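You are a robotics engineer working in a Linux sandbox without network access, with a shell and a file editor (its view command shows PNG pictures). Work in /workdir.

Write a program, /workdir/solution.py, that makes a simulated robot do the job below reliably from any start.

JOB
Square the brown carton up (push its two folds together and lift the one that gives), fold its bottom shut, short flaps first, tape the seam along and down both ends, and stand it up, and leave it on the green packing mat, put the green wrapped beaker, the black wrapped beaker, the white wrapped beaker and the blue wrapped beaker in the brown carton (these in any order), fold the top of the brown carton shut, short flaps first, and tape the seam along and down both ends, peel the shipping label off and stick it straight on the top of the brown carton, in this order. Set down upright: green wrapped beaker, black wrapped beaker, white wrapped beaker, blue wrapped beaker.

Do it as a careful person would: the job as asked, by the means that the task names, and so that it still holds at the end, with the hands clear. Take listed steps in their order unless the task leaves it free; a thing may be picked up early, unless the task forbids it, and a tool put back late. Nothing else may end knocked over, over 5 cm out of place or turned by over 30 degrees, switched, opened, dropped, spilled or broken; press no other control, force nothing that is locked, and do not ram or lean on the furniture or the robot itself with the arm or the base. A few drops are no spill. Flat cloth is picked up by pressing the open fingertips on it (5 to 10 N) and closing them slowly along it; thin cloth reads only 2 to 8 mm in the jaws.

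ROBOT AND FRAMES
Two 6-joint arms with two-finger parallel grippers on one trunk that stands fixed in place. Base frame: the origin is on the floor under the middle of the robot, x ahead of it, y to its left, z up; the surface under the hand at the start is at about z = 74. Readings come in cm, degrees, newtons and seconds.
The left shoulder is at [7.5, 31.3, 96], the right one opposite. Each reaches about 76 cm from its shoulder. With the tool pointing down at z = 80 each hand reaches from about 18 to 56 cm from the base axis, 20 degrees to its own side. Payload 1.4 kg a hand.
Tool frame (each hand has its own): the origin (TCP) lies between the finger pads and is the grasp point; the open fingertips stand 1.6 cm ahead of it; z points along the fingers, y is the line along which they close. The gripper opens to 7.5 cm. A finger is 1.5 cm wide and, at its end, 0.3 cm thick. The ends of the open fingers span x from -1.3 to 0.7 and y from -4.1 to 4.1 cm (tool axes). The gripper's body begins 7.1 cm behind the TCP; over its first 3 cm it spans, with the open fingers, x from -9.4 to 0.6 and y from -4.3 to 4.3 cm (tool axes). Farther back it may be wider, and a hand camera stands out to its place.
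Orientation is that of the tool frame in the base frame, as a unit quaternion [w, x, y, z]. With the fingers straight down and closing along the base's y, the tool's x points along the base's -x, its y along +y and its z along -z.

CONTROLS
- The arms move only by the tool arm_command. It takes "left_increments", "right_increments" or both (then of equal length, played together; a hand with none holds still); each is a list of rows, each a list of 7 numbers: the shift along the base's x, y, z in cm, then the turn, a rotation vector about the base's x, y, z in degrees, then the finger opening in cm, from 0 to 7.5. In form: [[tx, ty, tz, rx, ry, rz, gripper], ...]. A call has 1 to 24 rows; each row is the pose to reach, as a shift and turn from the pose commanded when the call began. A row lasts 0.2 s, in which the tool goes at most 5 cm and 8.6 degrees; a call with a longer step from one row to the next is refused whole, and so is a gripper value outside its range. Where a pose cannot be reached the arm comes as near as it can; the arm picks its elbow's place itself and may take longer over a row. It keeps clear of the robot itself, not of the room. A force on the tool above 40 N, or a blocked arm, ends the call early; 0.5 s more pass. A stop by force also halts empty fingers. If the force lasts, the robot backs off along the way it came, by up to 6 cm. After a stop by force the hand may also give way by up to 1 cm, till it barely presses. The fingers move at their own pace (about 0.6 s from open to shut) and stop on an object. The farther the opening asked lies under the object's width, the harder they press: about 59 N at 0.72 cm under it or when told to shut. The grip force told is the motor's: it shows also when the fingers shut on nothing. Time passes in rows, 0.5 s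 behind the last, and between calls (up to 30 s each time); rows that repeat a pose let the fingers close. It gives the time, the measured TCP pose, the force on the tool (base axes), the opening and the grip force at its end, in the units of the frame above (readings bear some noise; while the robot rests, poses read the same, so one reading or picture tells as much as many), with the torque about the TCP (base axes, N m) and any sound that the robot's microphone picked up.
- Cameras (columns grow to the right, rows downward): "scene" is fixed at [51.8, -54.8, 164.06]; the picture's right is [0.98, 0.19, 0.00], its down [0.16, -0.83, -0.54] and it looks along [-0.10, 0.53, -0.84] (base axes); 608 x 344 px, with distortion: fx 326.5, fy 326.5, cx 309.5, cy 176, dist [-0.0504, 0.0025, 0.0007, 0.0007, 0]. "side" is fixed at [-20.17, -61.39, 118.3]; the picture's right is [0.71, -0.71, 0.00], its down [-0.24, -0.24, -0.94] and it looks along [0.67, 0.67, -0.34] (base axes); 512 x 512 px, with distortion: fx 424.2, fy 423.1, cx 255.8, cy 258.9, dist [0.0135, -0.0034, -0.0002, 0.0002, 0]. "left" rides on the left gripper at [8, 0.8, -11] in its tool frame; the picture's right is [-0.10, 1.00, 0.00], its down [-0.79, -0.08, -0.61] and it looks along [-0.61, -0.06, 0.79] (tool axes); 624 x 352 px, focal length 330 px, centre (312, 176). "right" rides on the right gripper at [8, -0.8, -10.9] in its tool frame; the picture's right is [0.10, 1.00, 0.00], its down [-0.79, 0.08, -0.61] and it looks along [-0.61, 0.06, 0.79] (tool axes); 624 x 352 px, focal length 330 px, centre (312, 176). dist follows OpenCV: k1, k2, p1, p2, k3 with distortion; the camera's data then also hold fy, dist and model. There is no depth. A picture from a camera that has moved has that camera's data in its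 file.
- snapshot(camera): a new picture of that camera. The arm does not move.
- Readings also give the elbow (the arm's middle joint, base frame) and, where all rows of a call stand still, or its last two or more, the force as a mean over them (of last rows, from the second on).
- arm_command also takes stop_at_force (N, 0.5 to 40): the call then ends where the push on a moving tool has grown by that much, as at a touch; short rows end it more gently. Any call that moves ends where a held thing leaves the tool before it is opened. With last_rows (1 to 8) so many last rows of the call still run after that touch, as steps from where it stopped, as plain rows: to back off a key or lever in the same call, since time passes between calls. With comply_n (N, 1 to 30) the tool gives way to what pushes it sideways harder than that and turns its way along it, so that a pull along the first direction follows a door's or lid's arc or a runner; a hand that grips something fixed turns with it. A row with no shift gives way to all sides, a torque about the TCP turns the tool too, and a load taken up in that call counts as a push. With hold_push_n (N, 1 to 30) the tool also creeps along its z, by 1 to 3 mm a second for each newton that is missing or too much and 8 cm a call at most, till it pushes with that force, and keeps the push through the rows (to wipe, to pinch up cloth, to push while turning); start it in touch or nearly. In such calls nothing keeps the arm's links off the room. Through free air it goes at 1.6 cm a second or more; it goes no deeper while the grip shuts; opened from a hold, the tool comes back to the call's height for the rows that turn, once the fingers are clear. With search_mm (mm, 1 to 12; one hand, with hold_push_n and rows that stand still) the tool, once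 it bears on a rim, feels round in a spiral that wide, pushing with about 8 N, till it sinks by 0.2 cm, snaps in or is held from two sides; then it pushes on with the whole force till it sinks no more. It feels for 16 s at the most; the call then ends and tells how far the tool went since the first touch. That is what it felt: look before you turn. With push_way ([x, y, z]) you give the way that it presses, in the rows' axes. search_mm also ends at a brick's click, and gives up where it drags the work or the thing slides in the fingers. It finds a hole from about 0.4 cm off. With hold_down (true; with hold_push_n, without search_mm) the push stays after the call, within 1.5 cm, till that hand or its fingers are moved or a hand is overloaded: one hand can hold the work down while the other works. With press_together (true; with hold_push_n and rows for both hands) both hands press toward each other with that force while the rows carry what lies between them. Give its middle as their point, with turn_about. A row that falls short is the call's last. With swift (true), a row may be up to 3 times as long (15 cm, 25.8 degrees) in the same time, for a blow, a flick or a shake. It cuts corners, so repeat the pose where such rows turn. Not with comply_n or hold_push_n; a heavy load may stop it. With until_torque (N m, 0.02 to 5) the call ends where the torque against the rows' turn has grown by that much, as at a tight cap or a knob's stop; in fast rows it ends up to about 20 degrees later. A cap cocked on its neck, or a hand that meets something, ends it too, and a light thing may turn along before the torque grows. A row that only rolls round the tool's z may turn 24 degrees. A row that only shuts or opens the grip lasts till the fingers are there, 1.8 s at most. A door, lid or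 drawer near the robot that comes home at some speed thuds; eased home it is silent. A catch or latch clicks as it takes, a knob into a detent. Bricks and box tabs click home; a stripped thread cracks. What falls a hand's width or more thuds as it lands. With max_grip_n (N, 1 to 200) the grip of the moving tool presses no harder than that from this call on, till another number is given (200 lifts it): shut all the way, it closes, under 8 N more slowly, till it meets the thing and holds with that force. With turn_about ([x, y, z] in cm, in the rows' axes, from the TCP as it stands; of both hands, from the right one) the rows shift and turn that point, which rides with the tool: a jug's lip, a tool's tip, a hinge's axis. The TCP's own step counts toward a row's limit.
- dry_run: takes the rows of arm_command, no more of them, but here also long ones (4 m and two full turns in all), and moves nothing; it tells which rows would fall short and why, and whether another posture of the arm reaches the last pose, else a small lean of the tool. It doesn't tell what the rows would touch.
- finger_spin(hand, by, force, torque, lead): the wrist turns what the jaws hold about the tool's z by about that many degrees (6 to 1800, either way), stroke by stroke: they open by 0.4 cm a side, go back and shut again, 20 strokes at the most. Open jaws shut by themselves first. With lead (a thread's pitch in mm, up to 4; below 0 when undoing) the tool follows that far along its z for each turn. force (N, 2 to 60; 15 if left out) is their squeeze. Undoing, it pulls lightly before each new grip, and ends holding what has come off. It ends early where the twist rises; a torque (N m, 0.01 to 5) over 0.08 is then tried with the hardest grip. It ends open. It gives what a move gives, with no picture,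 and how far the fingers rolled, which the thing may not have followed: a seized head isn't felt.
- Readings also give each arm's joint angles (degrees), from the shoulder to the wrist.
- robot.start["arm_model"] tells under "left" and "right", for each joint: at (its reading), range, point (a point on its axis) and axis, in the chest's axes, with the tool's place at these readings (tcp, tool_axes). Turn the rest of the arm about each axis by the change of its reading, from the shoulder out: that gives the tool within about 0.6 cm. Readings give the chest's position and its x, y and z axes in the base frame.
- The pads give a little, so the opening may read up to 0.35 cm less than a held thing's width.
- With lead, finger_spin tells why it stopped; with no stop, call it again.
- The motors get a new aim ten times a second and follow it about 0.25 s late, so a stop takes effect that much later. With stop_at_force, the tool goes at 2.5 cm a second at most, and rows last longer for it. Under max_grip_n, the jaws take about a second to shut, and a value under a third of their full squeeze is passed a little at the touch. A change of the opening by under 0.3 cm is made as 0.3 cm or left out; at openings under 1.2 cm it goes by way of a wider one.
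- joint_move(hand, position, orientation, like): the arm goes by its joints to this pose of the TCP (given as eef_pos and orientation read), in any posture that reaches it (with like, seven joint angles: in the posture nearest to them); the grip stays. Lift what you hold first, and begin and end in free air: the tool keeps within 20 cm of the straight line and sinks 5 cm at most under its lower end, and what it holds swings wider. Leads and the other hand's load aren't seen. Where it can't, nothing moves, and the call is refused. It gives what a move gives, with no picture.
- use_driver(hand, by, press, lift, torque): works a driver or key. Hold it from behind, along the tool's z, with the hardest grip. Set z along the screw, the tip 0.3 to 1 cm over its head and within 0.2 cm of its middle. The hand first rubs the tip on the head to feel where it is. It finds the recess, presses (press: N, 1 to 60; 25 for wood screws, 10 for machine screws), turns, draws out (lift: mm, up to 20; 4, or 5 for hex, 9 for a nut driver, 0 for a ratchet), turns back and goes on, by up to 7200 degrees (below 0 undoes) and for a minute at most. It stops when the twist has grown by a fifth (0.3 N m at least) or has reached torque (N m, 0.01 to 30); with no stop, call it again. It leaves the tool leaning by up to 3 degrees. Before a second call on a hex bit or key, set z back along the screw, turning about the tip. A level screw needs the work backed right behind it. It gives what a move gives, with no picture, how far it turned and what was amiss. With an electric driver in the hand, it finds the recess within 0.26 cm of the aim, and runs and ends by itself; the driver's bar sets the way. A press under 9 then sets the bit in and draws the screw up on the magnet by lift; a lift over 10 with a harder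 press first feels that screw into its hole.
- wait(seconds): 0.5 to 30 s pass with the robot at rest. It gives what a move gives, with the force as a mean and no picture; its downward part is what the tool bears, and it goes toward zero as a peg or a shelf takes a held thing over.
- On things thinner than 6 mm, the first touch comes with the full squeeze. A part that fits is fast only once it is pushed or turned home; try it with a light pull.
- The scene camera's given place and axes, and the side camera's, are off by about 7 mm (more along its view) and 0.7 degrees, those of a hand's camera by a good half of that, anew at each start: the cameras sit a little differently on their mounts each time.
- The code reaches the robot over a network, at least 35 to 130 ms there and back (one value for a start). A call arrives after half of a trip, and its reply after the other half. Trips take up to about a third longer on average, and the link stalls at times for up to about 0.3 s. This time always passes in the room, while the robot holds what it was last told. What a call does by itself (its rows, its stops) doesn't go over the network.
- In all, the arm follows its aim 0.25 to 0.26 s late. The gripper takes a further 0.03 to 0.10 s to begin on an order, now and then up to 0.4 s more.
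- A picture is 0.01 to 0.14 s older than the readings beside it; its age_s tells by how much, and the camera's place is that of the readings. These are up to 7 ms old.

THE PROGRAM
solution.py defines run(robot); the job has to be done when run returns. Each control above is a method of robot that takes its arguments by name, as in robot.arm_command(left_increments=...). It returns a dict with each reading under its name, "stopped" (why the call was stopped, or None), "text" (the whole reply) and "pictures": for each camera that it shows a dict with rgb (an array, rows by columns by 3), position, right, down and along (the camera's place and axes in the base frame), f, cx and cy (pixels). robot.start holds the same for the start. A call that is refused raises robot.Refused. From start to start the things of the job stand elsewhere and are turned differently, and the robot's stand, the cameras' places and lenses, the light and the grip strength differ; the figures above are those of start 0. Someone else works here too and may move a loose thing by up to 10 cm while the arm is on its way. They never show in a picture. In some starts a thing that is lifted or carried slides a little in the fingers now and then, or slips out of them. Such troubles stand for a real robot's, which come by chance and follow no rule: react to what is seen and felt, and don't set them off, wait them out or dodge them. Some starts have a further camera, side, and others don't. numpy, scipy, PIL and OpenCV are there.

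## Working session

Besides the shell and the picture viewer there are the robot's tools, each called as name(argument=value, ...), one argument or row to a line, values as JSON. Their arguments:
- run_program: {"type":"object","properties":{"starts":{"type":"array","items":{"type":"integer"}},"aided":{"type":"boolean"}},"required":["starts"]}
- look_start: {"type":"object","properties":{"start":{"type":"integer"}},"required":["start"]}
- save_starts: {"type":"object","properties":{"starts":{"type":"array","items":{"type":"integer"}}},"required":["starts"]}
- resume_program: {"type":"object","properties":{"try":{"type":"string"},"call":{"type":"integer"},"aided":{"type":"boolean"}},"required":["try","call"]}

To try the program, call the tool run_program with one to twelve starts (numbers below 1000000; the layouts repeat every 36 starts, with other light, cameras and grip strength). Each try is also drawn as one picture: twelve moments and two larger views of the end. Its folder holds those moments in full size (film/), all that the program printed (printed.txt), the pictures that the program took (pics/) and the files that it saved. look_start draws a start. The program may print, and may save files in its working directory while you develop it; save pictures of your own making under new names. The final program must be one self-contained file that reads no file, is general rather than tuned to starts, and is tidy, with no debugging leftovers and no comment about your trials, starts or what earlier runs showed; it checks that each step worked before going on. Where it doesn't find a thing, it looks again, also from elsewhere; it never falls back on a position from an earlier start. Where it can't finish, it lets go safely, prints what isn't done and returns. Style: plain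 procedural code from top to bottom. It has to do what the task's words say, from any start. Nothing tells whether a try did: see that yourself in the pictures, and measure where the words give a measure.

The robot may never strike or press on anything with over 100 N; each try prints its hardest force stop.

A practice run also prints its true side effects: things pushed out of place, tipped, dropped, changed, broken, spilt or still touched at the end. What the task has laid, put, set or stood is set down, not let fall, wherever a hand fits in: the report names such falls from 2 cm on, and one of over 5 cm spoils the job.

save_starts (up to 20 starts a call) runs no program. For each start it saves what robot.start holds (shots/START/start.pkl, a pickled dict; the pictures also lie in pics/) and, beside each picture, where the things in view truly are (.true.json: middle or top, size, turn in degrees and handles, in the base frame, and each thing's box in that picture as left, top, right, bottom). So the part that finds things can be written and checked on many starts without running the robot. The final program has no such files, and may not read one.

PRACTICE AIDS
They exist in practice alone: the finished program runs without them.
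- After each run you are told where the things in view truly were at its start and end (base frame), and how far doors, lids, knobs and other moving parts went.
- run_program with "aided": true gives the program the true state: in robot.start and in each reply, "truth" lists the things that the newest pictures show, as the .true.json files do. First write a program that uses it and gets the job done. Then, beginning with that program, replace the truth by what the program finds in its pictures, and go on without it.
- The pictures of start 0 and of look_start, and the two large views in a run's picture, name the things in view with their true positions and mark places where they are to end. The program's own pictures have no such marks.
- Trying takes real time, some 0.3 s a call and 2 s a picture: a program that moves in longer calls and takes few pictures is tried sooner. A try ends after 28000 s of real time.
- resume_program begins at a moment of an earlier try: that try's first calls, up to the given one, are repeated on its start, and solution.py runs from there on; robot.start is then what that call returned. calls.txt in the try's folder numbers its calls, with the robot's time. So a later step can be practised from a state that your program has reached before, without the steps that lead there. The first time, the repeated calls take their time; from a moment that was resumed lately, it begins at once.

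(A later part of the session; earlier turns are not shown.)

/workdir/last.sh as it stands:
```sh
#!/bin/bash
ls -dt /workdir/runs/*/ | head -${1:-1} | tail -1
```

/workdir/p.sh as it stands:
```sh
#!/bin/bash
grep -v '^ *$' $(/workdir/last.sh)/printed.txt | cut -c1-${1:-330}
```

```bash
cd /workdir && wc -l src/*.py && cat exp/e31.py
```

```text
   57 src/beakers.py
  175 src/calib.py
    8 src/const.py
   31 src/find.py
  160 src/flaps.py
  182 src/job.py
   89 src/kin.py
   56 src/label.py
  222 src/move.py
  114 src/see.py
  137 src/steps.py
  110 src/tape.py
 1341 total
def run(robot):
    dev_begin(robot)
    def where():
        if FAKE: return vec(50,-24,MAT_Z),0
        look("scene"); c,B,th=true_box(); return vec(c[0],c[1],MAT_Z),wrap(heading_of(B[:,0]))
    for N,mu,d,turn,side,step in ((6,0.8,(-6,0),0,18,1),(3,0.8,(-6,0),0,18,1),(3,0.8,(6,0),0,18,1),(10,0.8,(6,0),0,18,1),(4,0.8,(-6,0),0,18,2.5),(4,0.8,(0,0),20,18,1),(4,0.8,(0,0),-20,18,1)):
        middle,heading=where(); goal=middle+vec(*d,0)
        def spot(hand, t): return middle + (goal - middle) * t + 0.9 * EZ + rot(EZ, turn * (t - 0.5)) @ vec(0, 9.5 * SIDE[hand], 0)
        def waypoint(hand, t, lean, up=0.0, down=0.0):
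            ahead = spot(hand, t + 0.1) - spot(hand, t)
            return tip_at(spot(hand, t) + up * EZ, hand_axes(0, lean, -SIDE[hand] * side), down * (mu * unit(ahead) - EZ))
        lean = {h: best_lean(h, lambda a: [waypoint(h, t, a) for t in (0, 1)], 12, most=56) for h in SIDE}
        def both(t, *how): return {h: waypoint(h, t, lean[h], *how) for h in SIDE}
        swing(**both(0, 8), grips={"left": 0, "right": 0})
        together(both(0, 1.5),both(0),step=1.5); t0={h:tip(h) for h in SIDE}
        together(*[both(t, 0, N) for t in np.linspace(0, 1, 5)],step=step)
        t1={h:tip(h) for h in SIDE}; F={h:np.array(S["now"][h+"_ft_force"]) for h in SIDE}
        together(both(1), both(1, 1.5),both(1,6), step=1.5)
        m2,h2=where()
        print(N,mu,d,turn,lean.values(),"got",(m2-middle)[:2],round(h2-heading),*[(t1[h]-t0[h]).round(1) for h in SIDE],*F.values())
    quiet()
```

resume_program(
  try="078_start4",
  call=67,
  aided=true,
)

```text
start 4: the program ran to its end; ended at 200 s after 42 calls; force stops 0; side effects: none; picture: runs/079_start4/film.png
truly, at the start (base frame, cm): brown carton middle [54.8, -16.4, 74.4], turned -94.0 degrees; green packing mat top [52.5, -20.0, 74.2], turned -90.0 degrees; green wrapped beaker middle [37.1, 3.9, 77.7], turned -51.0 degrees; brown carton inside top [50.4, -16.0, 82.0], turned -94.0 degrees; black wrapped beaker middle [42.7, 23.9, 77.6], turned 112.0 degrees; white wrapped beaker middle [47.4, 8.2, 77.6], turned 161.0 degrees; blue wrapped beaker middle [56.5, 12.5, 77.6], turned 42.0 degrees; shipping label middle [68.7, 16.4, 81.5], turned -54.0 degrees; brown carton left bottom flap middle [46.6, -12.2, 75.0], turned to 0.0 degrees (shut 90.0, open 0.0); brown carton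 front bottom flap middle [46.0, -15.7, 74.4], turned to 0.0 degrees (shut 90.0, open 0.0); brown carton back bottom flap middle [44.9, -30.6, 75.3], turned to 0.0 degrees (shut 90.0, open 0.0); brown carton left wall middle [55.1, -12.8, 75.0], turned to 2.0 degrees (shut 90.0, open 0.0); brown carton right bottom flap middle [45.0, -34.2, 74.6], turned to -0.0 degrees (shut 90.0, open 0.0)
truly, at the end (base frame, cm): brown carton middle [50.0, -17.5, 74.4], turned -84.0 degrees; green packing mat top [52.5, -20.0, 74.2], turned -90.0 degrees; green wrapped beaker middle [37.1, 3.9, 77.7], turned -51.0 degrees; brown carton inside top [45.6, -18.0, 82.0], turned -84.0 degrees; black wrapped beaker middle [42.7, 23.9, 77.6], turned 112.0 degrees; white wrapped beaker middle [47.4, 8.2, 77.6], turned 161.0 degrees; blue wrapped beaker middle [56.5, 12.5, 77.6], turned 42.0 degrees; shipping label middle [68.7, 16.4, 81.5], turned -54.0 degrees; brown carton left wall middle [49.6, -14.0, 75.0], turned to 2.0 degrees (shut 90.0, open 0.0); brown carton back wall middle [51.7, -32.4, 75.3], turned to 178.0 degrees (shut 90.0, open 0.0); brown carton back bottom flap middle [42.8, -33.4, 75.3], turned to 0.0 degrees (shut 90.0, open 0.0); brown carton right bottom flap middle [43.6, -36.8, 74.6], turned to -0.0 degrees (shut 90.0, open 0.0); brown carton right wall middle [52.1, -35.9, 74.6], turned to 2.0 degrees (shut 90.0, open 0.0); brown carton left top flap middle [58.1, -13.1, 75.0], turned to 0.0 degrees (shut 90.0, open 0.0); brown carton left bottom flap middle [41.2, -14.9, 75.0], turned to 0.2 degrees (shut 90.0, open 0.0); brown carton front top flap middle [58.9, -16.5, 74.4], turned to 0.2 degrees (shut 90.0, open 0.0)
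truly, parts that move: brown carton left bottom flap turns from 90 (shut) to 0 (open) degrees: 0 at the start, 0 to 0.3 on the way, 0.2 at the end; brown carton front bottom flap turns from 90 (shut) to 0 (open) degrees: 0 at the start, 0 to 0 on the way, 0 at the end; brown carton back bottom flap turns from 90 (shut) to 0 (open) degrees: 0 at the start, 0 to 0 on the way, 0 at the end; brown carton left wall turns from 90 (shut) to 0 (open) degrees: 2 at the start, 2 to 2 on the way, 2 at the end; brown carton right bottom flap turns from 90 (shut) to 0 (open) degrees: -0 at the start, -0 to -0 on the way, -0 at the end; brown carton right wall turns from 90 (shut) to 0 (open) degrees: 2 at the start, 2 to 2 on the way, 2 at the end; brown carton back wall turns from 90 (shut) to 0 (open) degrees: 178 at the start, 178 to 178 on the way, 178 at the end; brown carton right top flap turns from 90 (shut) to 0 (open) degrees: -0 at the start, -0 to 0.1 on the way, 0.1 at the end
```

```bash
cd /workdir && ./p.sh 200; cat src/const.py src/kin.py src/move.py
```

```text
6 0.8 (-6, 0) 0 dict_values([32, 12]) got [-1.42 -0.02] 0 [-5.7 -0.1 -0.3] [-4.7 -0.3  0.1] [ 5.3 -0.2  6.9] [ 5.3 -0.3  7.4]
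3 0.8 (-6, 0) 0 dict_values([32, 12]) got [-2.46  0.08] 1 [-5.4 -0.1 -0. ] [-4.5 -0.2  0.2] [ 3.  -1.5  2.6] [ 4.6 -0.4  3.6]
3 0.8 (6, 0) 0 dict_values([40, 16]) got [ 1.9  -0.05] 0 [ 6.2  0.1 -0.1] [ 6.8 -0.5 -0.2] [-4.2  2.2  2.8] [-4.1  0.6  3.1]
10 0.8 (6, 0) 0 dict_values([44, 24]) got [ 2.13 -0.54] 7 [ 6.9  1.5 -0.7] [ 9.2 -1.4 -0.3] [-6.8  0.6  9.1] [-5.7 -0.6  4.2]
4 0.8 (-6, 0) 0 dict_values([36, 12]) got [-3.94  0.01] 2 [-5.6 -0.2 -0.1] [-4.7 -0.   0.1] [ 2.5 -0.6  4.4] [4.6 0.3 5. ]
4 0.8 (0, 0) 20 dict_values([28, 12]) got [-0.38 -0.11] 14 [-3.6 -0.7 -0.1] [ 3.9 -0.3 -0.1] [ 4.2 -1.5  6.2] [-3.2 -0.4  5.2]
4 0.8 (0, 0) -20 dict_values([28, 12]) got [ 0.73 -0.48] -13 [ 3.7 -0.  -0.2] [-2.1 -0.3  0.1] [-3.8  2.2  4.3] [ 4.6 -0.5  5.9]


# ---------------------------------------------------------------- sizes of the things (cm)

TABLE_Z = 74.0
MAT_Z = 74.2
MAT_HALF = vec(15.0, 21.5, 0)
FINGER = [(0.7, 0, 1.6), (0.7, 0.35, 1.6), (-1.3, 0, 1.6), (-1.3, 0.35, 1.6), (1.2, 0, -6.5), (1.2, 2.8, -6.5), (-8.5, 0, -6.5), (-8.5, 1.0, -6.5)]
import numpy as np
import cv2
from scipy.spatial.transform import Rotation as Rot
from scipy.optimize import least_squares

np.set_printoptions(precision=2, suppress=True, linewidth=170)
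EX, EY, EZ = np.eye(3)
SIDE = {"left": 1.0, "right": -1.0}
LIMITS = np.array([[-148, 173], [-88, 118], [2, 175], [-88, 88], [2, 178], [-118, 118]], float)


def vec(*a):
    return np.array(a, float)


def unit(v):
    return np.asarray(v, float) / np.linalg.norm(v)


def rot(axis, deg):
    return from_rotvec(unit(axis) * deg)


def rotvec(R):
    return np.degrees(Rot.from_matrix(R).as_rotvec())


def from_rotvec(v):
    return cv2.Rodrigues(np.radians(np.asarray(v, float)))[0]


def from_quat(q):
    return Rot.from_quat([q[1], q[2], q[3], q[0]]).as_matrix()


def to_quat(R):
    q = Rot.from_matrix(R).as_quat()
    return [float(q[3]), float(q[0]), float(q[1]), float(q[2])]


def frame(z, x):
    """Tool axes with the fingers along z and the camera's side as near to x as can be."""
    z = unit(z)
    x = unit(np.asarray(x, float) - z * np.dot(x, z))
    return np.column_stack([x, np.cross(z, x), z])


def wrap(deg):
    return (deg + 180.0) % 360.0 - 180.0


def forward(hand, q):
    """TCP, tool axes, and the points and axes of the six joints, at joint angles q."""
    s = SIDE[hand]
    pts = np.array([[6, 30 * s, 91.9], [8, 30 * s, 96], [8, 30 * s, 122.4], [2, 30 * s, 146.9], [2, 30 * s, 154.3], [2, 30 * s, 154.3]])
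    axes = np.array([[0, 0, -s], [0, 1, 0], [0, 1, 0], [0, 1, 0], [-s, 0, 0], [0, 1, 0]], float)
    R, t = np.eye(3), np.zeros(3)
    P, A = [], []
    for p, a, angle in zip(pts, axes, q):
        P.append(R @ p + t)
        A.append(R @ a)
        turn = from_rotvec(a * angle)
        t = t + R @ (p - turn @ p)
        R = R @ turn
    tool = np.array([[1, 0, 0], [0, 0, -s], [0, s, 0]], float)
    return R @ vec(6.4, 13.37 * s, 154.3) + t, R @ tool, np.array(P), np.array(A)


def inverse(hand, p, R):
    """Joint angles that reach a pose, and the degrees left to the nearest joint limit (below 0: out of reach)."""
    s = SIDE[hand]
    w = p - 4.4 * R[:, 0] - 16.63 * R[:, 2] - vec(6, 30 * s, 96)
    az = np.arctan2(w[1], w[0])
    out, normal = vec(np.cos(az), np.sin(az), 0), vec(-np.sin(az), np.cos(az), 0)
    z = R[:, 2]
    q5 = np.degrees(np.arccos(np.clip(-s * np.dot(z, normal), -1, 1)))
    pitch = np.arctan2(np.dot(z, out), z[2])
    a, b = np.dot(w, out) - 2 - 7.4 * np.sin(pitch), w[2] - 7.4 * np.cos(pitch)
    upper, fore, kink = 26.4, np.hypot(6, 24.5), np.arctan2(6, 24.5)
    c = (a * a + b * b - upper ** 2 - fore ** 2) / (2 * upper * fore)
    bend = np.arccos(np.clip(c, -1, 1))
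    q2 = np.arctan2(a, b) - np.arctan2(fore * np.sin(bend), upper + fore * np.cos(bend))
    q3 = bend + kink
    q4 = wrap(np.degrees(pitch - q2 - q3))
    x0 = out * np.cos(pitch) - EZ * np.sin(pitch)
    q6 = -s * np.degrees(np.arctan2(np.dot(np.cross(x0, R[:, 0]), z), np.dot(x0, R[:, 0])))
    q = vec(-s * np.degrees(az), np.degrees(q2), np.degrees(q3), q4, q5, q6)
    room = min(np.min(q - LIMITS[:, 0]), np.min(LIMITS[:, 1] - q), np.degrees(bend) - 12 - 100 * max(0.0, c - 1))
    return q, room


# ---------------------------------------------------------------- moving the arms

S = {}
LINK_MASS = (1.47, 0.98, 0.47, 0.4, 0.7)
FLEX = vec(0, 0.05, 0.04, 0.25, 0.1, 0)
PLAY = vec(0, 0, 0, 0.07, 0.18, 0)
STIFFNESS = vec(80, 80, 80, 10, 10, 10)
FRICTION = vec(0.15, 0.46, 0.44, 0.33, 0.3, 0.25)
MOST_LEAD = 9.0
TIP = vec(0.3, 0, 1.6)
HOME = vec(-25, -5, 100, 65, 90, 0)
ASIDE = vec(-75, -5, 100, 65, 90, 0)


class Failed(Exception):
    """A step that could not be done."""


def begin(robot):
    S["robot"], S["now"] = robot, robot.start
    S["offset"] = {h: np.zeros(6) for h in SIDE}
    S["shift"] = {h: np.zeros(3) for h in SIDE}
    S["mount"] = {h: np.zeros(6) for h in SIDE}
    S["grip"] = {h: 7.5 for h in SIDE}
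    for key in ("sent", "goal", "push", "drag"):
        S[key] = {}
    for hand in SIDE:
        take_stock(hand)


def take_stock(hand):
    """Goes on from where the arm is, as the robot does after a stop."""
    S["sent"][hand], S["goal"][hand] = joints(hand), joints(hand)
    S["push"][hand], S["drag"][hand] = np.zeros(6), np.zeros(6)


def joints(hand):
    return np.delete(np.array(S["now"][hand + "_joint angles"], float), 2)


def width(hand):
    return float(S["now"][hand + "_width"])


def sag(hand, q):
    """How far the gears give under the arm's weight, in degrees, beyond what the motors read."""
    p, R, P, A = forward(hand, q)
    at = np.array([(P[1] + P[2]) / 2, (P[2] + P[3]) / 2, (P[3] + P[4]) / 2, P[4] + 2 * R[:, 2], P[4] + 8 * R[:, 2]])
    torque = np.zeros(6)
    for j in range(1, 6):
        arm = (np.array(LINK_MASS)[j - 1:, None] * (at[j - 1:] - P[j])).sum(0) / 100
        torque[j] = 9.81 * (A[j][1] * arm[0] - A[j][0] * arm[1])
    return FLEX * torque + PLAY * np.tanh(torque / 0.1)


def true_pose(hand, q):
    p, R = forward(hand, q + S["offset"][hand] + sag(hand, q))[:2]
    return p + S["shift"][hand], R


def pose(hand):
    """Where the tool is."""
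    return true_pose(hand, joints(hand))


def aim(hand):
    """Where the tool was last told to be."""
    return true_pose(hand, S["goal"][hand])


def tip(hand, spot=TIP):
    p, R = pose(hand)
    return p + R @ spot


def tip_at(point, R, force=(0, 0, 0), spot=TIP, opening=None):
    """The waypoint that has a spot of the hand, the shut fingertips unless told otherwise, at a point, pushing with a force."""
    return point - R @ spot, R, np.append(force, np.cross(R @ spot, force) / 100), opening


def bearing(hand, spot=TIP):
    """The force with which a spot of the hand pushes, from how far the joints' springs are wound up."""
    p, R, P, A = forward(hand, joints(hand))
    wound = np.radians(S["sent"][hand] - FRICTION * S["drag"][hand] - joints(hand)) * STIFFNESS
    weight = 1 / (FRICTION * STIFFNESS)
    return np.linalg.lstsq(np.cross(A, p + R @ spot - P) / 100 * weight[:, None], wound * weight, rcond=None)[0]


def solve(hand, p, R):
    """Motor angles for a true pose, and the room left to the joints' ends."""
    q, room = inverse(hand, p - S["shift"][hand], R)
    q = q - S["offset"][hand]
    q = q - sag(hand, q)
    return q, min(room, np.min(q - LIMITS[:, 0]), np.min(LIMITS[:, 1] - q))


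def within_limits(q):
    return np.clip(q, LIMITS[:, 0] + vec(1, 1, 22, 1, 1, 1), LIMITS[:, 1] - 1)


def reach(hand, p, R):
    """Joint angles for a pose. Where that is out of reach, the hand leans as little as it takes to bring its fingertips there."""
    q, room = solve(hand, p, R)
    if room < 2 or q[2] < 36:
        def miss(x):
            at, axes = true_pose(hand, x)
            return np.append(at + axes @ TIP - p - R @ TIP, 0.03 * rotvec(axes @ R.T))
        low, high = within_limits(LIMITS[:, 0]) + vec(1, 1, 12, 1, 1, 1), within_limits(LIMITS[:, 1]) - 1
        fit = least_squares(miss, np.clip(q, low + 0.1, high - 0.1), bounds=(low, high), x_scale=10, max_nfev=20, xtol=1e-4)
        if np.linalg.norm(fit.fun[:3]) > 1 or np.linalg.norm(fit.fun[3:]) > 0.03 * 45:
            raise Failed("a pose is out of the %s arm's reach" % hand)
        q = fit.x
    return q


def play(tracks, **options):
    """Runs rows of (joint angles, push, opening) on one arm or both. Returns False if a call was stopped or fell short.

    The joints are springs with friction, so each is sent beyond its goal by what the push and the friction take.
    Every call eases in and out, or the arm would go on swinging."""
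    count = max(len(t) for t in tracks.values())
    knots = {}
    for h, t in tracks.items():
        knots[h] = [np.append(S["sent"][h], t[0][2])]
        for q, push, grip in list(t) + [t[-1]] * (count - len(t)):
            p, _, P, A = forward(h, q)
            lead = np.degrees((np.cross(p - P, push[:3]) / 100 + push[3:]) * A).sum(1) / STIFFNESS
            lead *= min(1, MOST_LEAD / (np.linalg.norm(forward(h, q + lead)[0] - p) + 1e-6))
            before = knots[h][-1][:6] - FRICTION * S["drag"][h]
            S["drag"][h] = np.clip(S["drag"][h] + (q + lead - before) / 0.2, -1, 1)
            knots[h].append(np.append(within_limits(q + lead + FRICTION * S["drag"][h]), grip))
        S["goal"][h], S["push"][h], S["grip"][h] = t[-1]
    rows = {h: [] for h in tracks}
    for k in range(count):
        parts = 1
        while any(too_long(h, np.linspace(knots[h][k], knots[h][k + 1], parts + 1)) for h in tracks):
            parts += 1
        for h in tracks:
            rows[h] += list(np.linspace(knots[h][k], knots[h][k + 1], parts + 1)[1:])
    total = len(next(iter(rows.values())))
    for part in np.array_split(np.arange(total), -(-total // 22)):
        args = {}
        for h in rows:
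            p0, R0 = forward(h, S["sent"][h])[:2]
            track = np.array([rows[h][k] for k in (*part, part[-1], part[-1])])
            eased = np.vstack([S["sent"][h], S["sent"][h], track[:, :6]])
            steps = [(*forward(h, q)[:2], grip) for q, grip in zip((eased[:-2] + eased[1:-1] + eased[2:]) / 3, track[:, 6])]
            args[h + "_increments"] = [[float(v) for v in (*(p - p0), *rotvec(R @ R0.T), np.clip(grip, 0, 7.5))] for p, R, grip in steps]
            S["sent"][h] = track[-1, :6]
        S["now"] = S["robot"].arm_command(**args, **options)
        if S["now"]["stopped"] or "out of reach" in S["now"]["text"]:
            for h in rows:
                take_stock(h)
            return False
    return True


def too_long(hand, track):
    poses = [forward(hand, q[:6])[:2] for q in track]
    return np.abs(track[1, :3] - track[0, :3]).max() > 4.5 or any(np.linalg.norm(b[0] - a[0]) > 4.5 or np.linalg.norm(rotvec(b[1] @ a[1].T)) > 8.0 for a, b in zip(poses, poses[1:]))


def follow(step=3.0, turn=7.0, grips=None, rest=0, options=None, **paths):
    """Takes one tool or both through waypoints (place, axes[, force[, opening]]) at so many cm and degrees a row."""
    S["grip"].update(grips or {})
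    last = {h: (*aim(h), S["push"][h], S["grip"][h]) for h in paths}
    tracks = {h: [] for h in paths}
    for k in range(max(len(path) for path in paths.values())):
        goals = {}
        for h, path in paths.items():
            p, R, push, grip = (*path[min(k, len(path) - 1)], None, None)[:4]
            goals[h] = (np.asarray(p, float), R, np.append([] if push is None else push, np.zeros(6))[:6], last[h][3] if grip is None else grip)
        spins = {h: rotvec(goals[h][1] @ last[h][1].T) for h in paths}
        count = max(max(np.linalg.norm(goals[h][0] - last[h][0]) / step, np.linalg.norm(spins[h]) / turn,
                        np.linalg.norm((goals[h][2] - last[h][2])[:3]) / 3, 1) for h in paths)
        for t in np.linspace(0, 1, int(np.ceil(count - 0.01)) + 1)[1:]:
            for h in paths:
                p, push, grip = (last[h][i] + (goals[h][i] - last[h][i]) * t for i in (0, 2, 3))
                tracks[h].append((reach(h, p, from_rotvec(spins[h] * t) @ last[h][1]), push, grip))
        last = goals
    return play({h: t + t[-1:] * rest for h, t in tracks.items()}, **(options or {}))


def go(hand, *path, grip=None, **how):
    return follow(grips=None if grip is None else {hand: grip}, **{hand: path}, **how)


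def moved(hand, d):
    """The waypoint that lies so far from where the tool was last told to be."""
    p, R = aim(hand)
    return p + d, R


def swing(grips=None, **goals):
    """Goes to a pose, or to joint angles, by the joints, through free air."""
    S["grip"].update(grips or {})
    return play({h: [(g if len(g) == 6 else reach(h, *g[:2]), np.zeros(6), S["grip"][h])] for h, g in goals.items()})


def set_grip(force=None, **grips):
    return play({h: [(S["goal"][h], S["push"][h], grip)] * 2 for h, grip in grips.items()}, **({"max_grip_n": force} if force else {}))


def pause(seconds):
    S["now"] = S["robot"].wait(seconds=seconds)


def hand_axes(heading, forward_lean=0.0, side_lean=0.0):
    """Tool axes: fingers down with the camera behind them, leant to the left and forward, then turned to a heading."""
    return rot(EZ, heading) @ rot(EY, -forward_lean) @ rot(EX, side_lean) @ frame(-EZ, -EX)


def spare(hand, *waypoints):
    """The least room that the joints have at these waypoints, counting a stretched or folded elbow as a limit."""
    return min(min(room, q[2] - 36, 160 - q[2]) for q, room in (solve(hand, *w[:2]) for w in waypoints))


def best_lean(hand, path, wanted=0, least=-20, most=70):
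    """The lean, as near to the wanted one as may be, with which the waypoints path(lean) are in easy reach."""
    return max(range(least, most + 1, 4), key=lambda lean: min(spare(hand, *path(lean)), 12) - abs(lean - wanted) / 8)
```

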